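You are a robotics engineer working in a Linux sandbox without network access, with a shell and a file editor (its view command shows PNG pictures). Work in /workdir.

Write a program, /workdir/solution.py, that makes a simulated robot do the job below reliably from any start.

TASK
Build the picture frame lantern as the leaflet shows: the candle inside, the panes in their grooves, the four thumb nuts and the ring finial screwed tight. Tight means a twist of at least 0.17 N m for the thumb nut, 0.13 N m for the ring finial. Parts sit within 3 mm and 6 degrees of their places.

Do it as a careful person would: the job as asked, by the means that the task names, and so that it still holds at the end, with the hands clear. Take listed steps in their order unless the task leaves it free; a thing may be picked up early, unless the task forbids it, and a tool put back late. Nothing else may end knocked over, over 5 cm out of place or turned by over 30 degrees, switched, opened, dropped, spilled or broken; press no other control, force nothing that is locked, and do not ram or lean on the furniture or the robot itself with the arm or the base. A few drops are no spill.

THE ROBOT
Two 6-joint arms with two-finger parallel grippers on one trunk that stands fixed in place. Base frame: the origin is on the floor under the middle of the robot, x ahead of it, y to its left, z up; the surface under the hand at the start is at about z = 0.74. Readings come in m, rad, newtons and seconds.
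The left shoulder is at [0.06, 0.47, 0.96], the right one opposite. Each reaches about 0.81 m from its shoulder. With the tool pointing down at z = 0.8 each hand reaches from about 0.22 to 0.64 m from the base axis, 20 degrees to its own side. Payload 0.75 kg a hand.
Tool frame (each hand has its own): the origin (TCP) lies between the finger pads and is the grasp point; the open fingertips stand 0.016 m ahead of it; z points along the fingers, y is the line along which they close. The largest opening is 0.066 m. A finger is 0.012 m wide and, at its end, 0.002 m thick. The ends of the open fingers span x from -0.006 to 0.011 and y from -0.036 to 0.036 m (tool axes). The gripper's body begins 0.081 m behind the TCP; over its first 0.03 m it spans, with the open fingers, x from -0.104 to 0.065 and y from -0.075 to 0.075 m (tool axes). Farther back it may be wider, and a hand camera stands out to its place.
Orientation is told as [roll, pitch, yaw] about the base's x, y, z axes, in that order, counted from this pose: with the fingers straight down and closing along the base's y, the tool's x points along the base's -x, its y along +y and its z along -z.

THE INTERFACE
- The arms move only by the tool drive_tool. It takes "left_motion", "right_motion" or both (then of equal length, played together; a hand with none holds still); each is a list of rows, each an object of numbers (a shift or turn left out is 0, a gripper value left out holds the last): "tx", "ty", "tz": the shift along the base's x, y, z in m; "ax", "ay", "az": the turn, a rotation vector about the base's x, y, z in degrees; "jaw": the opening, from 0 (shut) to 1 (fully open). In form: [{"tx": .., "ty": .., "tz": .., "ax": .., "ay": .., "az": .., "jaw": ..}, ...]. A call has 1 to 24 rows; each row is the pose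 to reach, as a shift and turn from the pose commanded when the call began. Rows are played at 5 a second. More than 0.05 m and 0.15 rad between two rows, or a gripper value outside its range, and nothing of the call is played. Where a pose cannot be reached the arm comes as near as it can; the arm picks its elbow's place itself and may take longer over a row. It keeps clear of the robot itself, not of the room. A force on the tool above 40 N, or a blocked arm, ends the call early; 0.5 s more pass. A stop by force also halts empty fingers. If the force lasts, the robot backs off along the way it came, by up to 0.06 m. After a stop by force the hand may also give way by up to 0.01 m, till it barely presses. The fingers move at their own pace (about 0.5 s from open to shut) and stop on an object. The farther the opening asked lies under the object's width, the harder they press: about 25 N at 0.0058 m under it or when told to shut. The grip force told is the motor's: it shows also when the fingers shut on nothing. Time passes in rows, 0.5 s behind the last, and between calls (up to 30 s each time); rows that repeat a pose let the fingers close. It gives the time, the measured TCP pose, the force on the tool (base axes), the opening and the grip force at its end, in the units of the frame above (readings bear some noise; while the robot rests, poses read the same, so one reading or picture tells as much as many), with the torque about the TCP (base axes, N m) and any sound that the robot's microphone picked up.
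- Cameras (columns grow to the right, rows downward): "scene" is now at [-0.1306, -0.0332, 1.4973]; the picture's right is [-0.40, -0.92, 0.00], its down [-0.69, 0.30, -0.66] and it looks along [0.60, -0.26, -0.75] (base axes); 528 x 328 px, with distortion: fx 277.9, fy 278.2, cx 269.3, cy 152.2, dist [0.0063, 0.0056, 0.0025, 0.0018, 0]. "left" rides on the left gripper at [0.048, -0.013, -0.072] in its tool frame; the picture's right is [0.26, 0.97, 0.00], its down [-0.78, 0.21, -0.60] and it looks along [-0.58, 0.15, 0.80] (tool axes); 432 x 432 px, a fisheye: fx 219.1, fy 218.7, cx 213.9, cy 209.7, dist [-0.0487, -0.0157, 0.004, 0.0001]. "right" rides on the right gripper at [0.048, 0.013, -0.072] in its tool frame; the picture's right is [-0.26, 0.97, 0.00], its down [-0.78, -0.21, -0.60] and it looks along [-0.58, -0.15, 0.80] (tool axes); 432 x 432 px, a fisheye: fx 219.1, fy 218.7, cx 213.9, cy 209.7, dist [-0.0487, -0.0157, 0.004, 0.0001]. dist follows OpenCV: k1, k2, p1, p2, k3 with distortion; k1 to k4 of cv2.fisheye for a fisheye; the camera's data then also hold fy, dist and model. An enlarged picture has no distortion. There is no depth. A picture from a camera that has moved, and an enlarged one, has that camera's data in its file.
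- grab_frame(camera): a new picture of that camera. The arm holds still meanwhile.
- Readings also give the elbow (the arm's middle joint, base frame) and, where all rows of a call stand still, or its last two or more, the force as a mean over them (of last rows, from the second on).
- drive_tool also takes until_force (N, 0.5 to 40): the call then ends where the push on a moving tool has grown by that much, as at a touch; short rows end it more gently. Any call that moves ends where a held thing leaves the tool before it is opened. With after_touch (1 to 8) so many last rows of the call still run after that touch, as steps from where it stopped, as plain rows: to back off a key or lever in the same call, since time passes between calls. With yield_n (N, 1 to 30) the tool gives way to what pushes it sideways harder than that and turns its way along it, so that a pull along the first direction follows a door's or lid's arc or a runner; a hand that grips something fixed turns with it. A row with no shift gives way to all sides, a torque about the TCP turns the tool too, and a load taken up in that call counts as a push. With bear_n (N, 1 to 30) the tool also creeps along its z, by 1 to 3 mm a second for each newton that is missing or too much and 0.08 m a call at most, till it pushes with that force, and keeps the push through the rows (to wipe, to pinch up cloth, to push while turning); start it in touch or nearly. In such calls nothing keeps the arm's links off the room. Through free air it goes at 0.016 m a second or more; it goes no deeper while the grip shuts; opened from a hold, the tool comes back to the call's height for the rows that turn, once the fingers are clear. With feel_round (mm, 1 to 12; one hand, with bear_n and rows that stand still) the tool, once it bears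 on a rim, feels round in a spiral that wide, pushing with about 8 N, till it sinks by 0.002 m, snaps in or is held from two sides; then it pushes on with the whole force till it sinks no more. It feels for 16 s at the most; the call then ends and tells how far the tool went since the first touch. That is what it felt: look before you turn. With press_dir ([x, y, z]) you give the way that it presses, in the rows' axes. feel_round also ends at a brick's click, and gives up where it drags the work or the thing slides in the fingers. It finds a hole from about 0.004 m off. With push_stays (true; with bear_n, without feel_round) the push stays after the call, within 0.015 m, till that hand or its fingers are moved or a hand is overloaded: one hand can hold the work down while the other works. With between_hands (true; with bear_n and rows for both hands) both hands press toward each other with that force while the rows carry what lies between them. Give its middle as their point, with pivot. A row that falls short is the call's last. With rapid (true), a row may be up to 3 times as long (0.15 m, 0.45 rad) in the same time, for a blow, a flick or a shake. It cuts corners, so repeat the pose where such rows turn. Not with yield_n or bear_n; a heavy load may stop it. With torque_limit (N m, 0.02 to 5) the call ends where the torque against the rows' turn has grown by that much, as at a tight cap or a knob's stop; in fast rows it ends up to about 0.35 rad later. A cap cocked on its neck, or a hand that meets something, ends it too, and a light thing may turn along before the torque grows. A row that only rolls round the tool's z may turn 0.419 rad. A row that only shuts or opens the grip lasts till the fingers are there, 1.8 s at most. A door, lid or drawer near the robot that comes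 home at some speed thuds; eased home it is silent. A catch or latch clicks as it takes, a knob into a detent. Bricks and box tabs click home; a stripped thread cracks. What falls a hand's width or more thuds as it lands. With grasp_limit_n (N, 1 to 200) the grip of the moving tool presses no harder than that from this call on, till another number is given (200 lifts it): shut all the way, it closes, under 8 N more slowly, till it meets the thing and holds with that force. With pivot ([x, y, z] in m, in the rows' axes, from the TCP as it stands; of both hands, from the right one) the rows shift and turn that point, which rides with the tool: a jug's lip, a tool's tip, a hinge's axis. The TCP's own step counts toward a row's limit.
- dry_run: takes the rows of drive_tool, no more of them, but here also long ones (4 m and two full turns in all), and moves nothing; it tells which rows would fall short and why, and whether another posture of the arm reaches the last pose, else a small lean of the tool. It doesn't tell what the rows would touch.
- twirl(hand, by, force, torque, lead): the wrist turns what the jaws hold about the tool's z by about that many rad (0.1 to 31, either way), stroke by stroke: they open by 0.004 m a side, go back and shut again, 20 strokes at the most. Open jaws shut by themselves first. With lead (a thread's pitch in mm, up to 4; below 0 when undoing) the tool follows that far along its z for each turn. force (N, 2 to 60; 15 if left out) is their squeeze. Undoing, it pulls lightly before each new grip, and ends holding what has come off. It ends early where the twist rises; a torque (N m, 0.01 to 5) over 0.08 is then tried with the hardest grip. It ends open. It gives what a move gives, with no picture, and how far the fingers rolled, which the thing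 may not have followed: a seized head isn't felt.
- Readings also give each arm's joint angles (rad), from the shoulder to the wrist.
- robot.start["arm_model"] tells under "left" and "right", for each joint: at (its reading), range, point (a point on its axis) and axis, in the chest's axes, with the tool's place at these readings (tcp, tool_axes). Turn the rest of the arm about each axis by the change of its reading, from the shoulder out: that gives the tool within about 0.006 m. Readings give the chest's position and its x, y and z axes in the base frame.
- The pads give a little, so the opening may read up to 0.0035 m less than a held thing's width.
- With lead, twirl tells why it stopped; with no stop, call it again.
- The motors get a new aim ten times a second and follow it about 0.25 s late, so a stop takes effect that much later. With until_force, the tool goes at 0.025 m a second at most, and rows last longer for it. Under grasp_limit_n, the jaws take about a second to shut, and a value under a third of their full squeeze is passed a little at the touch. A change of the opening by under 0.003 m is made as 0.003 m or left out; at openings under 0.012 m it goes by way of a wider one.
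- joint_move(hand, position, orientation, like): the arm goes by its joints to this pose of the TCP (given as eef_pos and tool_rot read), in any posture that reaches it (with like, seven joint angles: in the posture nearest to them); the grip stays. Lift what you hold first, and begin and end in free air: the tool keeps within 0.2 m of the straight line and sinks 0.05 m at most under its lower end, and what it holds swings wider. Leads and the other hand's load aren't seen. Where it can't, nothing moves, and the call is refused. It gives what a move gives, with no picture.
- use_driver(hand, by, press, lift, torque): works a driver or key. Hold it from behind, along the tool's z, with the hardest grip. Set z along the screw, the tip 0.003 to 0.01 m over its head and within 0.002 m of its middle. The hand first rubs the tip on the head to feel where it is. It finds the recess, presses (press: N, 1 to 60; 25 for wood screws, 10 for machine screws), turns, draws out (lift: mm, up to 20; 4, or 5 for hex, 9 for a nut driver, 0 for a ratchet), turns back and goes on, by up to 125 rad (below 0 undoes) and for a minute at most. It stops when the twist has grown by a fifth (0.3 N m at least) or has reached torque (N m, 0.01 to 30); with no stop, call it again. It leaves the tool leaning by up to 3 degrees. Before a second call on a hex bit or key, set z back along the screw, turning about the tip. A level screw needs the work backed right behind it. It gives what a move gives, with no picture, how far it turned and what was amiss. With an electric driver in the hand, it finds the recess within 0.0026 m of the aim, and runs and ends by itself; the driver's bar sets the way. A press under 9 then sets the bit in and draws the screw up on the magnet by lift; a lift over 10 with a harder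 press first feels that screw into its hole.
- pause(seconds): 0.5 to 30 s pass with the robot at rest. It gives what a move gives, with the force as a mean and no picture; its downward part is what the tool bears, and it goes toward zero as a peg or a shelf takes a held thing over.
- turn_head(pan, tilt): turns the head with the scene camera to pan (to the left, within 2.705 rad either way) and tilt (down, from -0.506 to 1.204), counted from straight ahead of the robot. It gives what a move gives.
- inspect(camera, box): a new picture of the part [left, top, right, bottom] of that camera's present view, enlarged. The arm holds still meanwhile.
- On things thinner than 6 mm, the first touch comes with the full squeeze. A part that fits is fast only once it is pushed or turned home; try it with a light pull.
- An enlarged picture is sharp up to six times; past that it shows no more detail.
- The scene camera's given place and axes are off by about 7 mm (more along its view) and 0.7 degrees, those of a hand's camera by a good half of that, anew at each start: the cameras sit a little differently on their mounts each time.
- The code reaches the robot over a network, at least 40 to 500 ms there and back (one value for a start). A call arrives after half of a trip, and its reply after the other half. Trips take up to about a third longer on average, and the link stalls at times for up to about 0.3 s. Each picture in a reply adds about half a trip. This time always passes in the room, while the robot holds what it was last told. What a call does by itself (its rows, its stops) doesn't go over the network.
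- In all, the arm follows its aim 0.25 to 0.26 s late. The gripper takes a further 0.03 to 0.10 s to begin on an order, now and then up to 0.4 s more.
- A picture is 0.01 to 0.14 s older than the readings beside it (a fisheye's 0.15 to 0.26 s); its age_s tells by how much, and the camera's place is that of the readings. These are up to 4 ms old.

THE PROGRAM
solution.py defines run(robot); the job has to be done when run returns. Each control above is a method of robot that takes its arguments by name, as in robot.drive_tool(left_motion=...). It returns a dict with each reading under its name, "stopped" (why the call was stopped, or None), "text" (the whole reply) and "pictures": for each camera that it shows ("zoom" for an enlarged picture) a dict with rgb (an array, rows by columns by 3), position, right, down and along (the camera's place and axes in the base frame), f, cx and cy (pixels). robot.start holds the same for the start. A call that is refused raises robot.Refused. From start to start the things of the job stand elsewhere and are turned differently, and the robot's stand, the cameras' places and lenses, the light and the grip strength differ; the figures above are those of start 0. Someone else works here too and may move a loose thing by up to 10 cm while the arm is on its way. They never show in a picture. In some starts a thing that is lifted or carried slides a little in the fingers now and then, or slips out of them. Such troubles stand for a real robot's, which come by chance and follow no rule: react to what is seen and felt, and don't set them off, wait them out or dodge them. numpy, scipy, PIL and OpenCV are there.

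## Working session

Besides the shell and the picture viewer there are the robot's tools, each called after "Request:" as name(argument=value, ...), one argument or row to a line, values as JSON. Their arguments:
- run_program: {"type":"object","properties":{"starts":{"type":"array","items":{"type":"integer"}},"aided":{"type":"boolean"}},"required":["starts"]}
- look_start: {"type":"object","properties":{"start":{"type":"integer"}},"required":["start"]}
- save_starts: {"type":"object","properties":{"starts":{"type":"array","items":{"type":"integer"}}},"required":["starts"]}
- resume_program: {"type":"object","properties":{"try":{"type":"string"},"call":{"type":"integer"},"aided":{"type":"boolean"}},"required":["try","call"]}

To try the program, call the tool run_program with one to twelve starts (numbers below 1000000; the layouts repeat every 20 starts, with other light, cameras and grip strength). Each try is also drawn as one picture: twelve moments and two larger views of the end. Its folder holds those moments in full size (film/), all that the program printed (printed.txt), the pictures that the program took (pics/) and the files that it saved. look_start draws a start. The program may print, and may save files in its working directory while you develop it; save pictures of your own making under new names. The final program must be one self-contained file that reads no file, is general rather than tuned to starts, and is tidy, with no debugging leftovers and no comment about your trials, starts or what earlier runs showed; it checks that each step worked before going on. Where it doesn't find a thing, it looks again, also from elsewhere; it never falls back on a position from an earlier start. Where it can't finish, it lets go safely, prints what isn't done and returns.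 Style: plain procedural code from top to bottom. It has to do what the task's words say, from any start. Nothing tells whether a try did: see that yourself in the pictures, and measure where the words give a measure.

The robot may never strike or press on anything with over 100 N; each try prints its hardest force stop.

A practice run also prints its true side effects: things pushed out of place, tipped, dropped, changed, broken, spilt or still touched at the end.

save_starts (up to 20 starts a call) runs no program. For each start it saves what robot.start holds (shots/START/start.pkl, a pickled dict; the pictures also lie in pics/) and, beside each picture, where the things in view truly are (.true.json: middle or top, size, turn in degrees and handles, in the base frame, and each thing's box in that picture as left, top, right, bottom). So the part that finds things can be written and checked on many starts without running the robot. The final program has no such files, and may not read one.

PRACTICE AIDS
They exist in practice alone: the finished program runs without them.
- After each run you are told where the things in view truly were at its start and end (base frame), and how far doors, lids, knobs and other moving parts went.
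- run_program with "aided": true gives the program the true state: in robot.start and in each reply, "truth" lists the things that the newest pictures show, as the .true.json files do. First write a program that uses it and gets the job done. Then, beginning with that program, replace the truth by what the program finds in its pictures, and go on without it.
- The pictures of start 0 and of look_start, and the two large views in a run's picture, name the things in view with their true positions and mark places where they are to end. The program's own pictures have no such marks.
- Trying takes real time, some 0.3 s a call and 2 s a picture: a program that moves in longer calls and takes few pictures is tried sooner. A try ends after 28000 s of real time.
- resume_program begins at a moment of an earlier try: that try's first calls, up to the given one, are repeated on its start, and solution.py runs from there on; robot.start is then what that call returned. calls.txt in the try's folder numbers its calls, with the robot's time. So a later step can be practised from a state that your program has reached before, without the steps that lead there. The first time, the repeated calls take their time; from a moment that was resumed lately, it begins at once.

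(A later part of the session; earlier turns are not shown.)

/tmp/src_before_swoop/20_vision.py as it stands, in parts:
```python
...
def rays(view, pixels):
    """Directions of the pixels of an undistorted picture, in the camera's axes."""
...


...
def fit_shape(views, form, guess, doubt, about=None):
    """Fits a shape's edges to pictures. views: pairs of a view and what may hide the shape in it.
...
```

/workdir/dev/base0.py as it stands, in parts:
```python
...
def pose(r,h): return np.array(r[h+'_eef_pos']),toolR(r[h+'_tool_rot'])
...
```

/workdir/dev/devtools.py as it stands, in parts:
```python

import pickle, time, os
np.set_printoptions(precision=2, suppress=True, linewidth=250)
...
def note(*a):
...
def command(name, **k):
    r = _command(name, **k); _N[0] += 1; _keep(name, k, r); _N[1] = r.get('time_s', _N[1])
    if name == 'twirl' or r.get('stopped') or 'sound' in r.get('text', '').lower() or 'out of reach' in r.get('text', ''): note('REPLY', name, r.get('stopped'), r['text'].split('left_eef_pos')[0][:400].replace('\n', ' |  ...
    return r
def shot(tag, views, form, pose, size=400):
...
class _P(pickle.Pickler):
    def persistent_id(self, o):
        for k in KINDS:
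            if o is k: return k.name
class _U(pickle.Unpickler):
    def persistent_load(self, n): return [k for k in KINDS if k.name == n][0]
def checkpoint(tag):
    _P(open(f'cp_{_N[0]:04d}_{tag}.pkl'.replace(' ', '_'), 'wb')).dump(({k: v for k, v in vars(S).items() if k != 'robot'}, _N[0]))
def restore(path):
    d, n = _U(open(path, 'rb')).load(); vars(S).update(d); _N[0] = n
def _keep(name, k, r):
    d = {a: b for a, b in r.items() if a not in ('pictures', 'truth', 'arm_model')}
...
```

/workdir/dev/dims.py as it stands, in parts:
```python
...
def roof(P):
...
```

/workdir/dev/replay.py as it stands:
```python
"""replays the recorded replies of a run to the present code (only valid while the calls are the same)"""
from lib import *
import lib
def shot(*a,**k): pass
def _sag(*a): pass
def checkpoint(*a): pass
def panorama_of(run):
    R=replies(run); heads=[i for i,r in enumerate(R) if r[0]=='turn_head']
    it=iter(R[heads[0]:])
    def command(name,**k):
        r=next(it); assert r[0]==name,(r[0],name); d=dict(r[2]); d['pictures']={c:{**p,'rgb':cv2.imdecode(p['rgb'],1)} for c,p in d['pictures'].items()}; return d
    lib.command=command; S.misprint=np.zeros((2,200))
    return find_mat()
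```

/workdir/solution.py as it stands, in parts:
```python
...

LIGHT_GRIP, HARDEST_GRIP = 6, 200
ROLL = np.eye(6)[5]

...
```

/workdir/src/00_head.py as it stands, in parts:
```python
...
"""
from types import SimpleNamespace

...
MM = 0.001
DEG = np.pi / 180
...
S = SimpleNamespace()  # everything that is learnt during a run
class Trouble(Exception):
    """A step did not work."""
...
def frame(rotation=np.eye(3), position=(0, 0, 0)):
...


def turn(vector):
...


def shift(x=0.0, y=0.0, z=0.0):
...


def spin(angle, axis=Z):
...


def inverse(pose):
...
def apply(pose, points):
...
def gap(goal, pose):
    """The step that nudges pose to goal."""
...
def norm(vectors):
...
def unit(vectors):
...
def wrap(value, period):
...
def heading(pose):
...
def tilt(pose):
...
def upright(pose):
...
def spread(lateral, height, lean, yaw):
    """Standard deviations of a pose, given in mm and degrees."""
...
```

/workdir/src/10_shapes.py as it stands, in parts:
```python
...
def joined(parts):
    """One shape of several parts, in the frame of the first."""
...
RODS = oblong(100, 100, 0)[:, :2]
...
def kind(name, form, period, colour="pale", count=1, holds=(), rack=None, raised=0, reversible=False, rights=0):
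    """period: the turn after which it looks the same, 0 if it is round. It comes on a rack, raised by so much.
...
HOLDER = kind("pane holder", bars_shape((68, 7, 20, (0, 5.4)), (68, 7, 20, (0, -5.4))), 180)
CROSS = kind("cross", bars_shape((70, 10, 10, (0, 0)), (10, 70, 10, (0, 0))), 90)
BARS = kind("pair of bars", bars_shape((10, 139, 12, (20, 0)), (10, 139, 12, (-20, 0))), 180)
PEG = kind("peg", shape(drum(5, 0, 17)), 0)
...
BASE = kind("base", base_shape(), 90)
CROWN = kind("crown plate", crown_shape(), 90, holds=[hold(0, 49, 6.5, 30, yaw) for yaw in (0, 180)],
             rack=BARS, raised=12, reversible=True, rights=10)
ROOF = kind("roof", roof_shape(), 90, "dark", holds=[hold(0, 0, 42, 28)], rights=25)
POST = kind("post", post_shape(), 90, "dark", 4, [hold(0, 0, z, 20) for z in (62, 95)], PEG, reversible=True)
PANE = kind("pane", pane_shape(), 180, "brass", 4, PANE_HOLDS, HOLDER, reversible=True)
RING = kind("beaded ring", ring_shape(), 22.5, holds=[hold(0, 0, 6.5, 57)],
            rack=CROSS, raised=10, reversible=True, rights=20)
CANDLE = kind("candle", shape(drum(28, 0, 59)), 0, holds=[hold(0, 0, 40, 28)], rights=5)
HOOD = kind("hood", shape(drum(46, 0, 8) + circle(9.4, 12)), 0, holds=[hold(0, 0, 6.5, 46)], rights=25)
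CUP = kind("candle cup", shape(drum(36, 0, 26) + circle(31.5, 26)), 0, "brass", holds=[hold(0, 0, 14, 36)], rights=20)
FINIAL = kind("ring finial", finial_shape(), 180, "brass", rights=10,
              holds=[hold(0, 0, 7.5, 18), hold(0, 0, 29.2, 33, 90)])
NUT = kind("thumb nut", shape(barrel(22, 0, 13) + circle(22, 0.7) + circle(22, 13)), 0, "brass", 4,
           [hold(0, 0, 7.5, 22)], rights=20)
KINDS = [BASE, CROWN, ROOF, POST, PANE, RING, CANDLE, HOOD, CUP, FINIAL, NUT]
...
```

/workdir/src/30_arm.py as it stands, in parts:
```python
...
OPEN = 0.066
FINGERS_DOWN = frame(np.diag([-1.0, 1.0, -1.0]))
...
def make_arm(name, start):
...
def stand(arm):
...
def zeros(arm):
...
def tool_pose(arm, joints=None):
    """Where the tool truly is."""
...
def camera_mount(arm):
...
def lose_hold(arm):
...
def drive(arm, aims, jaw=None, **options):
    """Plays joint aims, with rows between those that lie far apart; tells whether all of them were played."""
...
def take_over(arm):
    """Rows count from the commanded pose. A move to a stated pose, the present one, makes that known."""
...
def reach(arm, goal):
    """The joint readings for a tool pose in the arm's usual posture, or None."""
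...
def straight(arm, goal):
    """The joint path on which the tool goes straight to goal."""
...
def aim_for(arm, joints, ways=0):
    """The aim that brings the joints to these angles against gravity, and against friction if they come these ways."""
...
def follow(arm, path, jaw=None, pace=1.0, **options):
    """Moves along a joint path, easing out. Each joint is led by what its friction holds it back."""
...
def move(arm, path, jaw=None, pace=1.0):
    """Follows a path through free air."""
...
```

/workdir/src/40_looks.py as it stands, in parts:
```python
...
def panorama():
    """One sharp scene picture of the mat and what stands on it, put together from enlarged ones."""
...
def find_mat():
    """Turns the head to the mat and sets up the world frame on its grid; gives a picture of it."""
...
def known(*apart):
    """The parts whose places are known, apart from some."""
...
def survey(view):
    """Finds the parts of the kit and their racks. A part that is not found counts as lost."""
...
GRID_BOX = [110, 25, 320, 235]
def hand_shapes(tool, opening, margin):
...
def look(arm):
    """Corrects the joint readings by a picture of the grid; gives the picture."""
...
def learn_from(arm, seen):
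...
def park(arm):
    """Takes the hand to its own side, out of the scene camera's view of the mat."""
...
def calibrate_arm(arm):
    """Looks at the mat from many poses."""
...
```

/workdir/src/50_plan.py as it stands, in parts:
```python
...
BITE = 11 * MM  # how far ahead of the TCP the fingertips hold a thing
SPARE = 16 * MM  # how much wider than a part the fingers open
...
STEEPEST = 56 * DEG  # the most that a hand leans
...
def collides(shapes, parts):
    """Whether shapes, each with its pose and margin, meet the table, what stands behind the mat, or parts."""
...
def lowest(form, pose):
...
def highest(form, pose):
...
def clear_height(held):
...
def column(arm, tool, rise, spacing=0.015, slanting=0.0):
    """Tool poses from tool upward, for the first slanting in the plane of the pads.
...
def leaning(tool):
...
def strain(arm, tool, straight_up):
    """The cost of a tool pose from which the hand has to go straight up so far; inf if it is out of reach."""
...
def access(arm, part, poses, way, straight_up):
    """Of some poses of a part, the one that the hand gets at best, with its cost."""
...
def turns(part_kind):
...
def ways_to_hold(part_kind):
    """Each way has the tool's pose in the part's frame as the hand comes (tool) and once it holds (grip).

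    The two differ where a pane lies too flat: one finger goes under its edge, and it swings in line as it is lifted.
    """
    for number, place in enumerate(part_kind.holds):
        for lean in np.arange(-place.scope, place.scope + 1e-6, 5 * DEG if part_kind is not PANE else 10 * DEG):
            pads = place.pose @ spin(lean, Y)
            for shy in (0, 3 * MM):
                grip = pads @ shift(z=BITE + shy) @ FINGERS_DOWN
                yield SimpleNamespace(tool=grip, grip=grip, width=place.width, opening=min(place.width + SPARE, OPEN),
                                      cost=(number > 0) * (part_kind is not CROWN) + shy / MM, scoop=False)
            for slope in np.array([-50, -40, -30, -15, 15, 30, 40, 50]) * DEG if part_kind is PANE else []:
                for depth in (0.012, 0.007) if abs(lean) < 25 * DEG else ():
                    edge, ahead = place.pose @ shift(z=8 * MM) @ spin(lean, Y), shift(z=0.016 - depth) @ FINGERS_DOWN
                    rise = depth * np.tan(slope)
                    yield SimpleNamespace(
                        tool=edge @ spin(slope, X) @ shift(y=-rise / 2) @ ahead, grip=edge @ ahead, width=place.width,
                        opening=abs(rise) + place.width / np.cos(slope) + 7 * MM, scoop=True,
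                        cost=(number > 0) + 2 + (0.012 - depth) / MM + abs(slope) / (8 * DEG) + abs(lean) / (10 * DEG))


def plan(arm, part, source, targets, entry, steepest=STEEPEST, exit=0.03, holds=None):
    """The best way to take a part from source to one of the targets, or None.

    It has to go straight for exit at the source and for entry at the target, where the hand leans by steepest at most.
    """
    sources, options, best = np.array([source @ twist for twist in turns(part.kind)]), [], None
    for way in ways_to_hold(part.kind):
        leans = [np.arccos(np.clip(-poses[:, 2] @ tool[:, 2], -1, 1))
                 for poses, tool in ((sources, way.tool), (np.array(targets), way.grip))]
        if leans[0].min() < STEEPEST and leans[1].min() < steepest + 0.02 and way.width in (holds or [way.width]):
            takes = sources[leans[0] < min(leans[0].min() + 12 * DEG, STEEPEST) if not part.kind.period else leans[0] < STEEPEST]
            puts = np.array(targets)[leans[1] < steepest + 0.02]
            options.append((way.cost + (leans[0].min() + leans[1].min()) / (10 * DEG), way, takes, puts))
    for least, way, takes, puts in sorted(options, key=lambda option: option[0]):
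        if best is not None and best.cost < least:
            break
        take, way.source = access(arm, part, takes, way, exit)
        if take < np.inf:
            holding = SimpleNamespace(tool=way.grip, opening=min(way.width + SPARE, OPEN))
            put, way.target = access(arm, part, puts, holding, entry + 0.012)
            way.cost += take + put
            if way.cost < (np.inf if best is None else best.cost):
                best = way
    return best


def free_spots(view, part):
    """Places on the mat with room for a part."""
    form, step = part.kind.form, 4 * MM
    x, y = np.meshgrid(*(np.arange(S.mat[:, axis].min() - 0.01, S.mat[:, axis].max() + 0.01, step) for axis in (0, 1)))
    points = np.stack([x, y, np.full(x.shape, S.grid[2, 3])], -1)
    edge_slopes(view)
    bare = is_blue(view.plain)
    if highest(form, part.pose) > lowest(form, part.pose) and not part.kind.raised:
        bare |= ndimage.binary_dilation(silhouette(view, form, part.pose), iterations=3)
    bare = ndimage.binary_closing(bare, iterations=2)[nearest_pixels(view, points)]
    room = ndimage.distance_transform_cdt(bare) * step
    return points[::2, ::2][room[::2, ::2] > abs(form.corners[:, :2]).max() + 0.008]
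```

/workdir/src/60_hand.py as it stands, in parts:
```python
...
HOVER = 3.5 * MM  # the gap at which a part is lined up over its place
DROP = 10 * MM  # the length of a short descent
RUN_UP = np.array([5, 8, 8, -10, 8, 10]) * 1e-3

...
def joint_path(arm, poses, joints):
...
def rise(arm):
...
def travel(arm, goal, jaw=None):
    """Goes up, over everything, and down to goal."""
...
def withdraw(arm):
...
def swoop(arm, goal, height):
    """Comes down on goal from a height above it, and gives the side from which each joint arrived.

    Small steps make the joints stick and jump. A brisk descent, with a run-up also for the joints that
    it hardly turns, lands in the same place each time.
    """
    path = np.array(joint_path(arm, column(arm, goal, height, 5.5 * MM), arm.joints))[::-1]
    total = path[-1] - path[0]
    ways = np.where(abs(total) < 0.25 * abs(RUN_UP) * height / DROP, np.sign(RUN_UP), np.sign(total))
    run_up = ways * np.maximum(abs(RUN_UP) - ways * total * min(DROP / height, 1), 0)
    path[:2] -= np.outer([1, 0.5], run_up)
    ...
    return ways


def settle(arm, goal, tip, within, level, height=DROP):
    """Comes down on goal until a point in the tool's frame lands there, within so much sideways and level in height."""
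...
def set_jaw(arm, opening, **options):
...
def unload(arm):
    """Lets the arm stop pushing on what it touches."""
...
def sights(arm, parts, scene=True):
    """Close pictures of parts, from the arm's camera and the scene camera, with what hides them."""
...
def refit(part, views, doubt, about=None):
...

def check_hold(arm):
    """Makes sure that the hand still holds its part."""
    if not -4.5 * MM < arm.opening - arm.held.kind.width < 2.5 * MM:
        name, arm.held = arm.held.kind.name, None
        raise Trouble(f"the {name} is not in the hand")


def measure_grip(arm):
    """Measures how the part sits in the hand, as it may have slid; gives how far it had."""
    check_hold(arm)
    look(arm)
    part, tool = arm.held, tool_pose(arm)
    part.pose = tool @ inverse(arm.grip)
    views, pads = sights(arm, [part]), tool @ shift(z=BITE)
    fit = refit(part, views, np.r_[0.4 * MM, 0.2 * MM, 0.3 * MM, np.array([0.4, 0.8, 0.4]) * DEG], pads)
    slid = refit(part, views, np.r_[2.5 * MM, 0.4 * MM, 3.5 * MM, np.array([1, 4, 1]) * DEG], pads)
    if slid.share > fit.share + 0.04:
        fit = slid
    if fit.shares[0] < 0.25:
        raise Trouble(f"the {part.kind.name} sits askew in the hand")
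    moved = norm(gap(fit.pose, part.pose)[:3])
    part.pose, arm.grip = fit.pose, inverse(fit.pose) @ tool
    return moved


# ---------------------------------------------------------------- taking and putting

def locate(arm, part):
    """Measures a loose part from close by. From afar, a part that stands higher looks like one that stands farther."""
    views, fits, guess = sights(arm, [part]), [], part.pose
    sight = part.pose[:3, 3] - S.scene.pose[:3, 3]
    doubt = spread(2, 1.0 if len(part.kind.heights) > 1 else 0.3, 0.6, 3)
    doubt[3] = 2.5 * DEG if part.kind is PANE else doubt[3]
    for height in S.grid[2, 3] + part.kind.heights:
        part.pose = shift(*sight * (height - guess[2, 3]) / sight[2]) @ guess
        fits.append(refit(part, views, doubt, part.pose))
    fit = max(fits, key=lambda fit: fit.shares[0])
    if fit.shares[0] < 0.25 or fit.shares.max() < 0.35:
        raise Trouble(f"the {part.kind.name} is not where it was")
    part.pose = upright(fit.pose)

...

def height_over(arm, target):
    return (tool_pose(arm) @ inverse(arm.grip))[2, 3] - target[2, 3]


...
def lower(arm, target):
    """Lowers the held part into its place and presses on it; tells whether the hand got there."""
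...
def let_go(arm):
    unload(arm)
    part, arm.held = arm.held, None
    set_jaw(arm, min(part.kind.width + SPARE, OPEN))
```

```bash
cd /workdir; python3 - <<'E'
p='src/60_hand.py'; s=open(p).read()
s=s.replace("path = np.array(joint_path(arm, column(arm, goal, height, 5.5 * MM), arm.joints))[::-1]",
"poses = column(arm, goal, height, 5.5 * MM, 0.02 * (arm.held is None))\n    path = np.array(joint_path(arm, poses[::-1], arm.joints))")
s=s.replace("RUN_UP = np","LIGHT_GRIP, HARDEST_GRIP = 6, 200\nRUN_UP = np")
a=s.index('def check_hold('); b=s.index('def height_over(')
s=s[:a]+'''def check_hold(arm):
    """Makes sure that the hand still holds its part."""
    if not -4.5 * MM < arm.opening - arm.width < 2.5 * MM or arm.opening < 0.7 * MM:
        lose_hold(arm)


def measure_grip(arm):
    """Measures how the part sits in the hand, as it may have slid."""
    check_hold(arm)
    look(arm)
    part, tool = arm.held, tool_pose(arm)
    part.pose = tool @ inverse(arm.grip)
    views, pads = sights(arm, [part]), tool @ shift(z=BITE)
    fit = refit(part, views, np.r_[0.4 * MM, 0.2 * MM, 0.3 * MM, np.array([0.4, 0.8, 0.4]) * DEG], pads)
    for slide, swing, good in ((2.5, 4, 1.0), (5, 10, 0.5)):
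        if fit.share < good:
            slid = refit(part, views, np.r_[slide * MM, 0.4 * MM, 1.3 * slide * MM, swing * DEG / np.array([4, 1, 4])], pads)
            fit = slid if slid.share > fit.share + 0.04 else fit
    if fit.shares[0] < 0.25:
        raise Trouble(f"the {part.kind.name} sits askew in the hand")
    part.pose, arm.grip = fit.pose, inverse(fit.pose) @ tool


# ---------------------------------------------------------------- taking and putting

def is_level(part):
    return tilt(part.pose) < 2.5 * DEG


def locate(arm, part):
    """Measures a loose part from close by. From afar, a part that stands higher looks like one that stands farther."""
    views, fits, guess, level = sights(arm, [part]), [], part.pose, is_level(part)
    sight = part.pose[:3, 3] - S.scene.pose[:3, 3]
    doubt = spread(2.5, 1.0 if len(part.heights) > 1 else 0.3, 0.6, 3) if level else spread(1.5, 1.5, 1.5, 1.5)
    doubt[3] = 2.5 * DEG if part.kind is PANE else doubt[3]
    for height in part.heights if level else [guess[2, 3]]:
        part.pose = shift(*sight * (height - guess[2, 3]) / sight[2]) @ guess
        fits.append(refit(part, views, doubt, part.pose))
    fit = max(fits, key=lambda fit: fit.shares[0])
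    if fit.shares[0] < 0.25 or fit.shares.max() < 0.35:
        part.lost = True
        raise Trouble(f"the {part.kind.name} is not where it was")
    part.pose = upright(fit.pose) if level else fit.pose


def swing_up(arm, lying):
    """Lifts the edge of a scooped pane about its far edge, until the pane is in line with the fingers."""
    tool, part = tool_pose(arm), arm.held
    pads, swing = apply(tool, BITE * Z), gap(part.pose, lying)[3:]
    corners = apply(lying, part.kind.bulk.corners)
    hinge = corners[np.argsort(norm(corners - pads))[-4:]].mean(0)
    poses = [shift(*(turn(swing * share) - np.eye(3)) @ (pads - hinge)) @ tool for share in (0.25, 0.5, 0.75, 1)]
    move(arm, joint_path(arm, poses, arm.joints), pace=0.4)
    set_jaw(arm, 0, grasp_limit_n=HARDEST_GRIP)


def pick(arm, part, way):
    form, pads = part.kind.form, BITE * Z
    part.pose = upright(way.source) if is_level(part) else way.source
    above = max(highest(form, part.pose) - apply(part.pose @ way.tool, pads)[2], 0) + 0.02
    travel(arm, column(arm, part.pose @ way.tool, above, slanting=0.02)[-1], way.opening)
    view = look(arm)
    if view.seen is not None:
        learn_from(arm, view.seen)
    locate(arm, part)
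    goal, standing, level = part.pose @ way.tool, part.pose, is_level(part)
    top = column(arm, goal, above, slanting=0.02)[-1]
    if norm(gap(top @ shift(*pads), tool_pose(arm) @ shift(*pads))[:3]) > 3 * MM:
        move(arm, straight(arm, top))
    settle(arm, goal, pads, MM, np.clip(0.12 * (apply(goal, pads)[2] - lowest(form, standing)), 0.9 * MM, 2 * MM), above)
    set_jaw(arm, 0, grasp_limit_n=LIGHT_GRIP if way.scoop else HARDEST_GRIP)
    arm.held, arm.grip, arm.width = part, way.grip, way.width
    part.pose = tool_pose(arm) @ inverse(arm.grip)
    note("closed", part.kind.name, arm.opening * 1000, arm.squeeze)
    if way.scoop:
        swing_up(arm, standing)
    check_hold(arm)
    if level:
        look(arm)
        part.pose = standing
        part.pose = refit(part, sights(arm, [part], False), spread(1, 0.15, 0.6, 2)).pose
        arm.grip = inverse(part.pose) @ tool_pose(arm)
        note("grip", gap(inverse(arm.grip), inverse(way.grip)) * 1000)
    rise(arm)
    check_hold(arm)


'''+s[b:]
s=s.replace('''    part, arm.held = arm.held, None
    set_jaw(arm, min(part.kind.width + SPARE, OPEN))''','''    arm.held = None
    set_jaw(arm, min(arm.width + SPARE, OPEN))''')
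open(p,'w').write(s)
E
cat > src/70_job.py <<'E'


# ---------------------------------------------------------------- the lantern

def place(part_kind, x, y, z, entry, within, yaw=0, on=BASE, twist=0):
    """A part's place on the base or the roof. It starts to enter at the height entry, and has to be lined up within."""
    return SimpleNamespace(kind=part_kind, on=on, pose=shift(x * MM, y * MM, z * MM) @ spin(yaw * DEG), part=None,
                           support=None, entry=(entry - z) * MM, within=within * MM, twist=twist)


LEAFLET = [
    place(CUP, 0, 0, 12, 18, 0.5),
    place(RING, 0, 0, 18, 38, 0.9),
    place(CANDLE, 0, 0, 16, 38, 0.8),
    *[place(POST, x, y, 12, 145, 0.8) for x, y in RODS[[2, 1, 3, 0]]],
    *[place(PANE, x, y, 18, 128, 0.4, 90 if x else 0) for x, y in ((50, 0), (0, 50), (0, -50), (-50, 0))],
    place(CROWN, 0, 0, 128, 145, 0.6),
    *[place(NUT, x, y, 136, 145, 0.5, twist=0.17) for x, y in RODS[[2, 1, 3, 0]]],
    place(ROOF, 0, 0, 129, 136, 0.5),
    place(HOOD, 0, 0, 49, 70, 0.7, on=ROOF),
    place(FINIAL, 0, 0, 61, 70, 0.5, on=ROOF, twist=0.13),
]


def the(part_kind):
    return next(part for part in S.parts if part.kind is part_kind)


def built():
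    return [part for part in S.parts if part.built]


def carry_along(parts, pose):
    """Notes that the first of the parts is at pose, and the others have gone with it."""
    change = pose @ inverse(parts[0].pose)
    for part in parts:
        part.pose = change @ part.pose


def measure_seat(arm, support):
    """Measures anew where the lantern stands, or the roof on it, or a holder."""
    moved = built() if support.kind is BASE else [support] + [part for part in built() if part.kind is HOOD]
    parts = [part for part in moved if part.kind in (support.kind, POST, CROWN)]
    views, form, before = sights(arm, parts), joined(parts), support.pose
    doubt = spread(1.5, 0.5, 0.3, 1.5) if support.kind is ROOF else spread(1.5, 0.05, 0.02, 1.5)
    fit = fit_shape(views, form, before, doubt)
    if fit.share < 0.5:
        fit = max(fit, fit_shape(views, form, before, doubt * [4, 4, 1, 1, 1, 3]), key=lambda fit: fit.share)
    note("seat", fit.shares, gap(fit.pose, before) * 1000)
    shot("seat", views, form, fit.pose)
    if fit.share < 0.35:
        raise Trouble(f"the {support.kind.name} is not where it was")
    carry_along(moved, fit.pose)


def shortfall(arm):
    """The shift of the lantern that brings its farthest rod into easy reach."""
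    wrists = apply(the(BASE).pose, np.insert(RODS * MM, 2, 0.375, 1)) - apply(stand(arm), arm.pivots[1])
    wrist = wrists[norm(wrists).argmax()]
    return -unit(wrist * [1, 1, 0]) * max(norm(wrist[:2]) - np.sqrt(0.581 ** 2 - wrist[2] ** 2), 0)


def rod_hold(goal):
    """The arm and the grip on a leading rod's top with which the lantern can be drawn to goal."""
    base, ways = the(BASE), []
    for arm, at, yaw, lean in product(S.arms, RODS * MM, np.arange(0, 360, 45) * DEG, np.array([0, 20, 35]) * DEG):
        grip = shift(*at, 143 * MM) @ spin(yaw) @ spin(lean, Y) @ shift(z=BITE) @ FINGERS_DOWN
        leading = unit(base.pose[:3, :2] @ at) @ unit(goal[:3, 3] - base.pose[:3, 3])
        ways.append((max(strain(arm, pose @ grip, 0.02) for pose in (base.pose, goal)) - 15 * leading, arm, grip))
    cost, arm, grip = min(ways, key=lambda way: way[0])
    if cost == np.inf:
        raise Trouble("the base is out of reach")
    return arm, grip


def draw_lantern_near():
    """Draws the lantern over the mat, if the building arm could not reach all its nuts."""
    base, needed = the(BASE), shortfall(S.builder)
    goals = [shift(*turn(angle * Z) @ needed / np.cos(angle)) @ base.pose for angle in np.array([0, 25, -25, 45, -45]) * DEG]
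    others = [part for part in known() if not part.built]
    goals = [goal for goal in goals if not collides([(BASE.form, shift(z=6 * MM) @ goal, 5 * MM)], others)]
    if norm(needed) < 8 * MM or not goals or the(CROWN).built:
        return
    goal = goals[0]
    arm, grip = rod_hold(goal)
    travel(arm, shift(z=0.02) @ base.pose @ grip, 0.03)
    look(arm)
    measure_seat(arm, base)
    settle(arm, base.pose @ grip, BITE * Z, 1.2 * MM, 1.2 * MM, 0.02)
    set_jaw(arm, 0, grasp_limit_n=HARDEST_GRIP)
    grip = inverse(base.pose) @ tool_pose(arm)
    note("slide", arm.name, needed * 1000, grip[:3, 3] * 1000, arm.opening * 1000)
    follow(arm, straight(arm, shift(z=7 * MM) @ base.pose @ grip), pace=0.3)
    follow(arm, straight(arm, shift(z=7 * MM) @ goal @ grip), pace=0.25)
    note("slid", gap(tool_pose(arm), goal @ grip) * 1000, arm.force, arm.opening * 1000)
    follow(arm, straight(arm, shift(z=(goal @ grip)[2, 3] - tool_pose(arm)[2, 3]) @ tool_pose(arm)), pace=0.3)
    unload(arm)
    arrived = upright(tool_pose(arm) @ inverse(grip))
    carry_along(built(), shift(z=base.pose[2, 3] - arrived[2, 3]) @ arrived)
    set_jaw(arm, 0.03)
    rise(arm)
    measure_seat(arm, base)
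    if arm is not S.builder:
        park(arm)


# ---------------------------------------------------------------- putting a part in

def enter(arm, step, target, rehearse):
    """Lines the held part up and dips it into the mouth of its place; tells whether it went in."""
    if rehearse:
        foot = inverse(arm.grip) @ inverse(target) @ shift(*apply(target, arm.held.kind.form.middle)[:2], lowest(arm.held.kind.form, target))
        settle(arm, shift(z=step.entry + HOVER) @ target @ arm.grip, foot[:3, 3], 2 * step.within, 2 * MM)
    goal = step.entry - 4.5 * MM if step.twist else step.entry - 6 * MM if step.entry > 0.01 else -2 * MM
    swoop(arm, shift(z=goal) @ target @ arm.grip, step.entry + HOVER + DROP - goal)
    note("dip", gap(tool_pose(arm) @ inverse(arm.grip), shift(z=step.entry) @ target) * 1000, arm.force)
    return height_over(arm, target) < step.entry - (1.5 * MM if step.twist else 3 * MM)


def insert(arm, step, target):
    """Brings the held part into its place, or onto the start of its thread; gives that place as last measured."""
    part, chance, offset = arm.held, np.random.default_rng(0), inverse(step.support.pose) @ target
    travel(arm, column(arm, target @ arm.grip, step.entry + 0.008)[-1])
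    for attempt in range(6):
        measure_grip(arm)
        measure_seat(arm, step.support)
        target = step.support.pose @ offset
        aside = shift(*chance.normal(size=2) * min(attempt, 2) * 0.35 * MM)
        if enter(arm, step, aside @ target, True) or enter(arm, step, inverse(aside) @ target, False):
            if step.twist:
                return target
            if lower(arm, target):
                measure_grip(arm)
                note("PLACED", part.kind.name, gap(part.pose, target) * 1000)
                if height_over(arm, target) < 1.5 * MM:
                    return target
        clear = column(arm, tool_pose(arm), step.entry + 8 * MM - height_over(arm, target))
        move(arm, joint_path(arm, clear[1:], arm.joints), pace=0.6)
    raise Trouble(f"the {part.kind.name} does not go in")


# ---------------------------------------------------------------- screwing

ROLL = np.eye(6)[5]
WOUND, UNWOUND = 2.9, -2.6  # how far the wrist is rolled either way


def roll(arm, angle, rate=0.4, **options):
    """Rolls the wrist by angle, at rate a row; tells whether it got all the way."""
    count = int(np.ceil(abs(angle) / rate))
    done = drive(arm, [arm.aim + ROLL * angle * (number + 1) / count for number in range(count)], **options)
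    note("roll", round(angle, 2), done, arm.joints[5], arm.torque, arm.force, arm.opening * 1000, arm.squeeze)
    return done


def loosen_hand(arm, target):
    """Opens the hand round the screwed part, rolls the wrist back and measures the part; gives its height."""
    part, period, arm.held = arm.held, arm.held.kind.period, None
    drive(arm, [np.r_[arm.anchor[:5], arm.joints[5]]] * 3, 2 * part.kind.form.half[0] + 0.014)
    back = (arm.joints[5] - UNWOUND) // period * period if period else arm.joints[5] - UNWOUND
    if back > 0.1:
        roll(arm, -back)
        arm.drags.append(-arm.torque[2])
    part.pose = upright(part.pose)
    views = sights(arm, [part], False)
    fit = refit(part, views, spread(1.5, 1.5, 0.3, 12))
    fit = fit if fit.share > 0.45 else refit(part, views, spread(4, 2, 0.3, 25))
    if fit.share < 0.3:
        raise Trouble(f"the {part.kind.name} is off its thread")
    part.pose = upright(fit.pose)
    note("HEIGHT", gap(part.pose, target) * 1000)
    return part.pose[2, 3] - target[2, 3]


def take_anew(arm, part, target, squeeze, press=0.0):
    """Grips the screwed part again. The hand leans toward its place, so that the lantern does not wander."""
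    yaw = heading(tool_pose(arm) @ FINGERS_DOWN)
    yaw += wrap(heading(part.pose) - yaw, part.kind.period) if part.kind.period else 0
    goal = shift(*apply(part.pose, part.kind.holds[0].pose[:3, 3])) @ spin(yaw) @ shift(z=BITE + MM) @ FINGERS_DOWN
    miss = gap(goal, tool_pose(arm))
    if norm(miss[:2]) > 1.2 * MM or abs(miss[2]) > 2 * MM or norm(miss[3:5]) > 0.1:
        settle(arm, goal, BITE * Z, 1.0 * MM, 2 * MM)
    homeward = np.clip(gap(target, part.pose)[:2] / 2, -MM, MM)
    arm.anchor = aim_for(arm, joint_path(arm, [shift(*homeward, -MM - press) @ goal], arm.joints)[0])
    drive(arm, [arm.anchor] * 3, 0, grasp_limit_n=squeeze)
    arm.held, arm.grip, arm.width = part, inverse(part.pose) @ tool_pose(arm), part.kind.holds[0].width


def tighten(arm, wanted):
    """Turns on in small steps until the twist is well over wanted or the fingers slip; gives the twist reached."""
    twists, drag, slipped = [0, 0], np.median(arm.drags), 0
    while arm.joints[5] < WOUND - 0.2 and twists[-2] < 1.4 * wanted and slipped < (0.45 if arm.held.kind.period else 1):
        angle = 0.08 if twists[-1] > 0.08 else 0.25
        slipped += angle if twists[-1] > 0.08 else 0
        roll(arm, angle, 0.06)
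        twists = sorted(twists + [arm.torque[2] - drag])
    note("TWIST", drag, np.array(twists[-6:]), slipped)
    return twists[-2]


def screw(arm, step, target):
    """Runs the held part down its thread with a grip that slips at the seat, then tightens it."""
    part, heights, twist = arm.held, [step.entry] * 3, 0
    arm.anchor = aim_for(arm, joint_path(arm, [shift(z=-3 * MM) @ tool_pose(arm)], arm.joints)[0])
    drive(arm, [arm.anchor] * 3, 0, grasp_limit_n=LIGHT_GRIP)
    roll(arm, WOUND - arm.joints[5], torque_limit=0.2)
    for _ in range(30):
        heights.append(loosen_hand(arm, target))
        if twist > 1.1 * step.twist:
            return
        stalled = heights[-1] > heights[-3] - 0.3 * MM
        if heights[-1] > 2.5 * MM and heights[-1] > heights[-4] - 0.4 * MM:
            raise Trouble(f"the {part.kind.name} does not run down its thread")
        if heights[-1] < (0.8 * MM if part.kind.period else 0.4 * MM) or twist > 0.08 or stalled and heights[-1] < 2.5 * MM:
            take_anew(arm, part, target, HARDEST_GRIP)
            twist = tighten(arm, step.twist)
        else:
            take_anew(arm, part, target, LIGHT_GRIP, 2 * MM * stalled)
            roll(arm, WOUND - arm.joints[5], torque_limit=0.2)
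    raise Trouble(f"the {part.kind.name} does not get tight")
E
cat > src/80_run.py <<'E'


# ---------------------------------------------------------------- fetching a part

UPSIDE_DOWN = spin(np.pi, Y)


def flipped(part):
    middle = shift(*part.kind.form.middle)
    return part.pose @ middle @ UPSIDE_DOWN @ inverse(middle)


def resting(form, spot, rotation):
    """The pose of a turned shape whose middle is over a spot and whose lowest point is at its height."""
    middle = apply(rotation, form.middle)
    return shift(*spot - [*middle[:2], lowest(form, rotation)]) @ rotation


def rests(part, spot, sideways):
    """The poses in which a part can be left at a spot: upright, if need be tilted a little, or else on its side."""
    form, rights = part.kind.form, part.kind.rights * (tilt(part.pose) > 45 * DEG)
    tilts = [spin(np.pi / 2, Y), spin(-np.pi / 2, Y)] if sideways else [spin(0)]
    tilts += [spin(side * rights, axis) for side in (1, -1) for axis in (X, Y)] if rights and not sideways else []
    yaws = np.arange(0, 360, 180 if part.kind is PANE else 90 if form.half[0] > 0.035 else 30) * DEG
    return [resting(form, spot[:3, 3], frame(spot[:3, :3]) @ spin(yaw) @ lean) for yaw in yaws for lean in tilts]


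def lay_bys(part, arm):
    """Where a part may be left for a while, the handiest first: pairs of a pose and, for a pane, the holder there."""
    if part.kind is PANE:
        holders = [other for other in known() if other.kind is HOLDER]
        taken = [collides([(PANE.bulk, holder.pose @ shift(z=0.025), 4 * MM)], known(part)) for holder in holders]
        return sorted([(holder.pose, holder) for holder, used in zip(holders, taken) if not used],
                      key=lambda pair: norm(pair[0][:3, 3] - part.pose[:3, 3]))
    spots, chosen = free_spots(S.overview, part), []
    cost = norm(spots - part.pose[:3, 3]) + norm(spots - the(BASE).pose[:3, 3])
    for one in (arm, S.builder):
        cost += 6 * (abs(norm(spots[:, :2] - one.pivots[1][:2]) - 0.43) - 0.09).clip(0)
    for spot in spots[np.argsort(cost)]:
        if len(chosen) < 14 and spot[0] > S.mat[:, 0].min() + 0.035 and all(norm(spot - other) > 0.025 for other in chosen):
            chosen.append(spot)
    return [(shift(*spot) @ spin(heading(S.grid)), None) for spot in chosen]


def leave(arm, target, holder):
    """Leaves the held part on the mat or in a holder."""
    part = arm.held
    if holder is None:
        travel(arm, shift(z=0.015) @ target @ arm.grip)
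        measure_grip(arm)
        swoop(arm, shift(z=-2 * MM) @ target @ arm.grip, 0.017)
        lower(arm, target)
        target = shift(z=target[2, 3] - part.pose[2, 3]) @ part.pose
    else:
        step = place(PANE, 0, 0, 0, 20, 0.4)
        step.support = holder
        target = insert(arm, step, target)
    let_go(arm)
    form = part.kind.form
    part.pose = target
    if tilt(target) < 45 * DEG:
        part.pose = resting(form, np.r_[apply(target, form.middle)[:2], S.grid[2, 3]], spin(heading(target)))
    part.heights = [part.pose[2, 3]]
    withdraw(arm)


def way_in(part, source, step):
    """How the building arm can take a part from source straight into its place, or None."""
    target = step.support.pose @ step.pose
    exit = step.entry + 0.012 if norm(gap(source, target)[:2]) < 0.01 else 0.03
    return plan(S.builder, part, source, [target @ twist for twist in turns(part.kind)], step.entry,
                0 if step.twist else 30 * DEG, exit, first_only=True)


def relay(part, source, step, sideways, ready):
    """Puts a part down elsewhere, if ready only where it can be taken into its place; tells whether it could."""
    for arm in sorted(S.arms, key=lambda arm: norm(arm.pivots[1] - source[:3, 3])):
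        if not any(True for _ in takings(arm, part, source)):
            continue
        for spot, holder in lay_bys(part, arm):
            way = plan(arm, part, source, rests(part, spot, sideways), 0.02 if holder else 0.01)
            if way is not None and (not ready or way_in(part, spot, step) is not None):
                note("RELAY", part.kind.name, arm.name, spot[:3, 3], way.cost, sideways, ready, way.scoop, leaning(way.source @ way.tool) / DEG, leaning(way.target @ way.grip) / DEG)
                pick(arm, part, way)
                leave(arm, way.target, holder)
                return True
    return False


def fetch(part, step):
    """Gets a part into the building hand, by way of other places if need be; gives the pose that it is to have."""
    for _ in range(5):
        sources = [part.pose, flipped(part)] if part.kind.reversible and not is_level(part) else [part.pose]
        way = way_in(part, part.pose, step)
        if way is not None:
            note("PLAN", part.kind.name, way.cost, heading(way.source @ way.grip @ FINGERS_DOWN) / DEG, heading(way.target @ way.grip @ FINGERS_DOWN) / DEG, tilt(way.grip @ FINGERS_DOWN) / DEG)
            pick(S.builder, part, way)
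            return way.target
        for arm in S.arms:
            withdraw(arm)
        S.overview = panorama()
        if not any(relay(part, source, step, sideways, ready) for source in sources
                   for sideways, ready in ((False, True), (False, False), (True, False))
                   if ready or tilt(source) > (45 * DEG if sideways else 2.5 * DEG)):
            break
    raise Trouble(f"the {part.kind.name} cannot be reached")


# ---------------------------------------------------------------- the job

def is_seated(part, step):
    """Whether a part is in its place or, if it is screwed, on its thread."""
    miss = inverse(step.support.pose @ step.pose) @ part.pose
    askew = abs(wrap(heading(miss), step.kind.period)) if step.kind in (POST, PANE, CROWN, ROOF) else 0
    highest_seat = step.entry - MM if step.twist else 1.8 * MM
    return norm(miss[:2, 3]) < 2.2 * MM and -2 * MM < miss[2, 3] < highest_seat and max(tilt(miss), askew) < 4 * DEG


def install(step):
    """Does a step of the leaflet, from whatever state it is in."""
    arm, step.support = S.builder, the(step.on)
    draw_lantern_near()
    if step.part is None:
        step.part = min((part for part in S.parts if part.kind is step.kind and not part.built),
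                        key=lambda part: norm(part.pose[:3, 3] - the(BASE).pose[:3, 3]) + part.lost)
    part, target = step.part, step.support.pose @ step.pose
    if part.lost:
        raise Trouble(f"the {part.kind.name} is not in sight")
    if not is_seated(part, step):
        target = fetch(part, step)
        if step.twist:
            target = target @ spin(reach(arm, target @ arm.grip)[5] - UNWOUND)
        checkpoint("fetched")
        target = insert(arm, step, target)
        if not step.twist:
            let_go(arm)
            part.pose = target
    elif step.twist:
        travel(arm, part.pose @ shift(z=0.06) @ spin(-heading(part.pose)) @ FINGERS_DOWN, 2 * part.kind.form.half[0] + 0.014)
        look(arm)
        take_anew(arm, part, target, LIGHT_GRIP)
    if step.twist:
        checkpoint("screw")
        screw(arm, step, target)
        rise(arm)
        seat = inverse(target) @ part.pose
        measure_seat(arm, step.support)
        part.pose = step.support.pose @ step.pose @ spin(heading(inverse(step.pose) @ inverse(step.support.pose) @ part.pose))
        take_over(arm)
    part.built = True
    rise(arm)


def set_up(robot):
    S.robot, S.misprint, S.parts = robot, np.zeros((2, 200)), []
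    S.arms = [make_arm(name, robot.start) for name in ("left", "right")]
    for arm in S.arms:
        take_over(arm)
        park(arm)
    survey(find_mat())
    for arm in S.arms:
        calibrate_arm(arm)
        park(arm)
    S.builder = min(S.arms, key=lambda arm: norm(arm.pivots[1] - the(BASE).pose[:3, 3]))
E
cat > src/75_hunt.py <<'E'


# ---------------------------------------------------------------- finding a part that has fallen or was moved

def look_round(centre):
    """Pictures of a place from several sides, by the hands that can get there."""
    views = []
    for arm in sorted(S.arms, key=lambda arm: norm(arm.pivots[1] - centre)):
        mount = camera_mount(arm)
        ray = FINGERS_DOWN[:3, :3] @ mount[:3, :3] @ rays(arm.lens, np.reshape(GRID_BOX, (2, 2)).mean(0))
        bearing = np.arctan2(*(arm.pivots[1] - centre)[1::-1])
        for side, slope in ((0, 30), (75, 30), (-75, 30), (150, 18), (-150, 18), (0, 0)):
            sight = -apply(spin(bearing + side * DEG) @ spin(slope * DEG, Y), Z)
            rotation = frame(turn(unit(np.cross(ray, sight)) * np.arccos(ray @ sight))) @ FINGERS_DOWN
            tool = shift(*centre - 0.33 * sight - apply(rotation, mount[:3, 3])) @ rotation
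            tool = shift(z=max(clear_height(None) + 0.03 - tool[2, 3], 0)) @ tool
            if len(views) < 4 and strain(arm, tool, 0) < np.inf:
                move(arm, [reach(arm, tool)], OPEN)
                view = look(arm)
                views.append((view, hand_shapes(tool_pose(arm), arm.opening, 2 * MM)[:2]))
        park(arm)
        if len(views) > 2:
            break
    return views
E
python3 - <<'E'
p='/workdir/src/00_head.py'; s=open(p).read()
s=s.replace("from types import","from itertools import product\nfrom types import"); open(p,'w').write(s)
p='/workdir/src/50_plan.py'; s=open(p).read()
a=s.index('def plan('); b=s.index('def free_spots(')
s=s[:a]+'''def leans(poses, tool):
    """How far the hand leans at each of some poses of a part."""
    return np.arccos(np.clip(-np.array(poses)[:, 2] @ tool[:, 2], -1, 1))


def takings(part, source):
    """Each way to hold a part at source, with the turns of the part at which the hand leans little enough."""
    sources = np.array([source @ twist for twist in turns(part.kind)])
    for way in ways_to_hold(part.kind):
        angles = leans(sources, way.tool)
        askew = abs(sources[:, 2] @ way.tool[:, 1])
        takes = sources[(angles < STEEPEST) & (askew < (1 if part.kind.period else 0.15 + askew.min()))]
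        if len(takes) and not (way.scoop and tilt(source) < 10 * DEG):
            yield way, takes


def can_take(arm, part, source):
    return any(access(arm, part, takes, way, 0.03)[0] < np.inf for way, takes in takings(part, source))


def plan(arm, part, source, targets, entry, steepest=STEEPEST, exit=0.03, only=None):
    """The best way to take a part from source to one of the targets, or None.

    It has to go straight for exit at the source and for entry at the target, where the hand leans by steepest at most.
    only: the hold to use, if not any will do.
    """
    options, best = [], None
    for way, takes in takings(part, source):
        puts = np.array(targets)[leans(targets, way.grip) < steepest + 0.02]
        if len(puts) and (only is None or way.place is only and not way.scoop):
            least = way.cost + (leans(takes, way.tool).min() + leans(puts, way.grip).min()) / (10 * DEG)
            options.append((least, way, takes, puts))
    for least, way, takes, puts in sorted(options, key=lambda option: option[0]):
        if best is not None and best.cost < least:
            break
        take, way.source = access(arm, part, takes, way, exit)
        if take < np.inf:
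            holding = SimpleNamespace(tool=way.grip, opening=min(way.place.width + SPARE, OPEN))
            put, way.target = access(arm, part, puts, holding, entry + 0.012)
            way.cost += take + put
            if way.cost < (np.inf if best is None else best.cost):
                best = way
    return best


'''+s[b:]
s=s.replace("grip=grip, width=place.width,","grip=grip, place=place,").replace("grip=edge @ ahead, width=place.width,","grip=edge @ ahead, place=place,")
s=s.replace("    if highest(form, part.pose) > lowest(form, part.pose) and not part.kind.raised:\n","    if part.kind.rack is None:\n")
open(p,'w').write(s)
p='/workdir/src/60_hand.py'; s=open(p).read()
s=s.replace("part, way.grip, way.width","part, way.grip, way.place.width"); open(p,'w').write(s)
p='/workdir/src/80_run.py'; s=open(p).read()
s=s.replace("exit, first_only=True)","exit, part.kind.holds[0] if step.twist else None)").replace("if not any(True for _ in takings(arm, part, source)):","if not can_take(arm, part, source):")
s=s.replace("        seat = inverse(target) @ part.pose\n","")
open(p,'w').write(s)
p='/workdir/dev/devtools.py'; s=open(p).read()
s=s.replace("for k in KINDS:","for k in KINDS+[HOLDER,CROSS,BARS,PEG]:").replace("for k in KINDS if","for k in KINDS+[HOLDER,CROSS,BARS,PEG] if")
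s=s.replace("({k: v for k, v in vars(S).items() if k != 'robot'}, _N[0])","({**{k: v for k, v in vars(S).items() if k not in ('robot','overview')}, '_steps':[st.part for st in LEAFLET]}, _N[0])")
s=s.replace("vars(S).update(d); _N[0] = n","vars(S).update(d); _N[0] = n\n    for st,p in zip(LEAFLET,d['_steps']): st.part=p")
s=s.replace("note('REPLY', name, r.get('stopped'), r['text'].split('left_eef_pos')[0][:400].replace('\\n', ' | '), r.get('sound'))","note('REPLY', name, [l for l in r['text'].split('\\n') if not re.match('(left_|right_|chest|head|time_s)', l)])").replace("import pickle, time, os","import pickle, time, os, re")
open(p,'w').write(s)
p='/workdir/dev/lib.py'; s=open(p).read()
s=s.replace("for k in KINDS if","for k in KINDS+[HOLDER,CROSS,BARS,PEG] if")
s+="\ndef shot(*a,**k): pass\ndef _sag(*a): pass\ndef checkpoint(*a): pass\n"
open(p,'w').write(s)
E
dev/build.sh dev/p2.py
cd dev; cat > t6.py <<'E'
from replay import *
v=panorama_of('025_start5'); lib.note=lambda *a:0
survey(v); parts=S.parts
restore('/workdir/runs/025_start5/cp_0449_step11.pkl'); S.parts=parts; S.overview=v
for a in S.arms: a.width=0; a.held=None
pickle.dump(0,open('/tmp/x','wb'))
lib.note=note
lib.withdraw=lambda a:0; lib.panorama=lambda: v
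class Stop(Exception): pass
def fpick(arm,part,way): arm.held=part; arm.grip=way.grip
def fleave(arm,target,holder): arm.held.pose=target; arm.held=None
lib.pick=fpick; lib.leave=fleave
print('shortfall',shortfall(S.builder)*1000); carry_along(built(),shift(*shortfall(S.builder))@the(BASE).pose)
g=rod_hold(shift(-0.018,-0.015)@the(BASE).pose); print(g[0].name,g[1][:3,3],leaning(g[1])/DEG)
for step in LEAFLET:
    t=time.time(); step.support=the(step.on)
    part=min((p for p in S.parts if p.kind is step.kind and not p.built),key=lambda p:norm(p.pose[:3,3]-the(BASE).pose[:3,3]))
    part.pose=upright(part.pose)
    try: target=fetch(part,step)
    except Trouble as e: print(e); target=step.support.pose@step.pose
    part.pose=target; part.built=True; S.builder.held=None; print('   ',round(time.time()-t,1),'s')
E
python3 t6.py
```

```text
shortfall [-16.37 -13.93  -0.  ]
right [-0.05 -0.05  0.15] 0.0
RELAY candle cup left [ 0.27 -0.05  0.75] 0.15 False True False 0.0 0.0
PLAN candle cup 0.09 -14.55 0.45 0.0
    1.8 s
PLAN beaded ring 1.16 11.84 0.45 5.0
    0.3 s
RELAY candle left [ 0.27 -0.05  0.75] 0.0 False True False 0.0 0.0
PLAN candle 0.01 0.45 0.45 0.0
    0.4 s
PLAN post 2.82 0.06 0.45 10.0
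    0.3 s
PLAN post 0.01 0.36 0.45 0.0
    0.1 s
PLAN post 0.01 0.02 0.45 0.0
    0.1 s
PLAN post 0.01 0.73 0.45 0.0
    0.1 s
PLAN pane 1.48 0.39 -89.55 0.0
    0.2 s
PLAN pane 0.91 0.33 0.45 0.0
    0.1 s
PLAN pane 0.01 0.13 0.45 0.0
    0.1 s
PLAN pane 0.48 0.27 -89.55 0.0
    0.1 s
RELAY crown plate left [ 0.31 -0.19  0.75] 12.1 False True False 35.0 35.0
PLAN crown plate 0.48 -89.55 0.45 0.0
    2.4 s
PLAN thumb nut 2.03 0.01 0.45 0.0
    0.1 s
PLAN thumb nut 0.01 0.0 0.45 0.0
    0.1 s
PLAN thumb nut 0.01 0.0 0.45 0.0
    0.1 s
PLAN thumb nut 0.01 0.01 0.45 0.0
    0.1 s
PLAN roof 8.33 0.54 0.45 30.0
    0.3 s
PLAN hood 0.01 -0.01 0.45 0.0
    0.1 s
PLAN ring finial 0.48 90.0 0.45 0.0
    0.1 s
```

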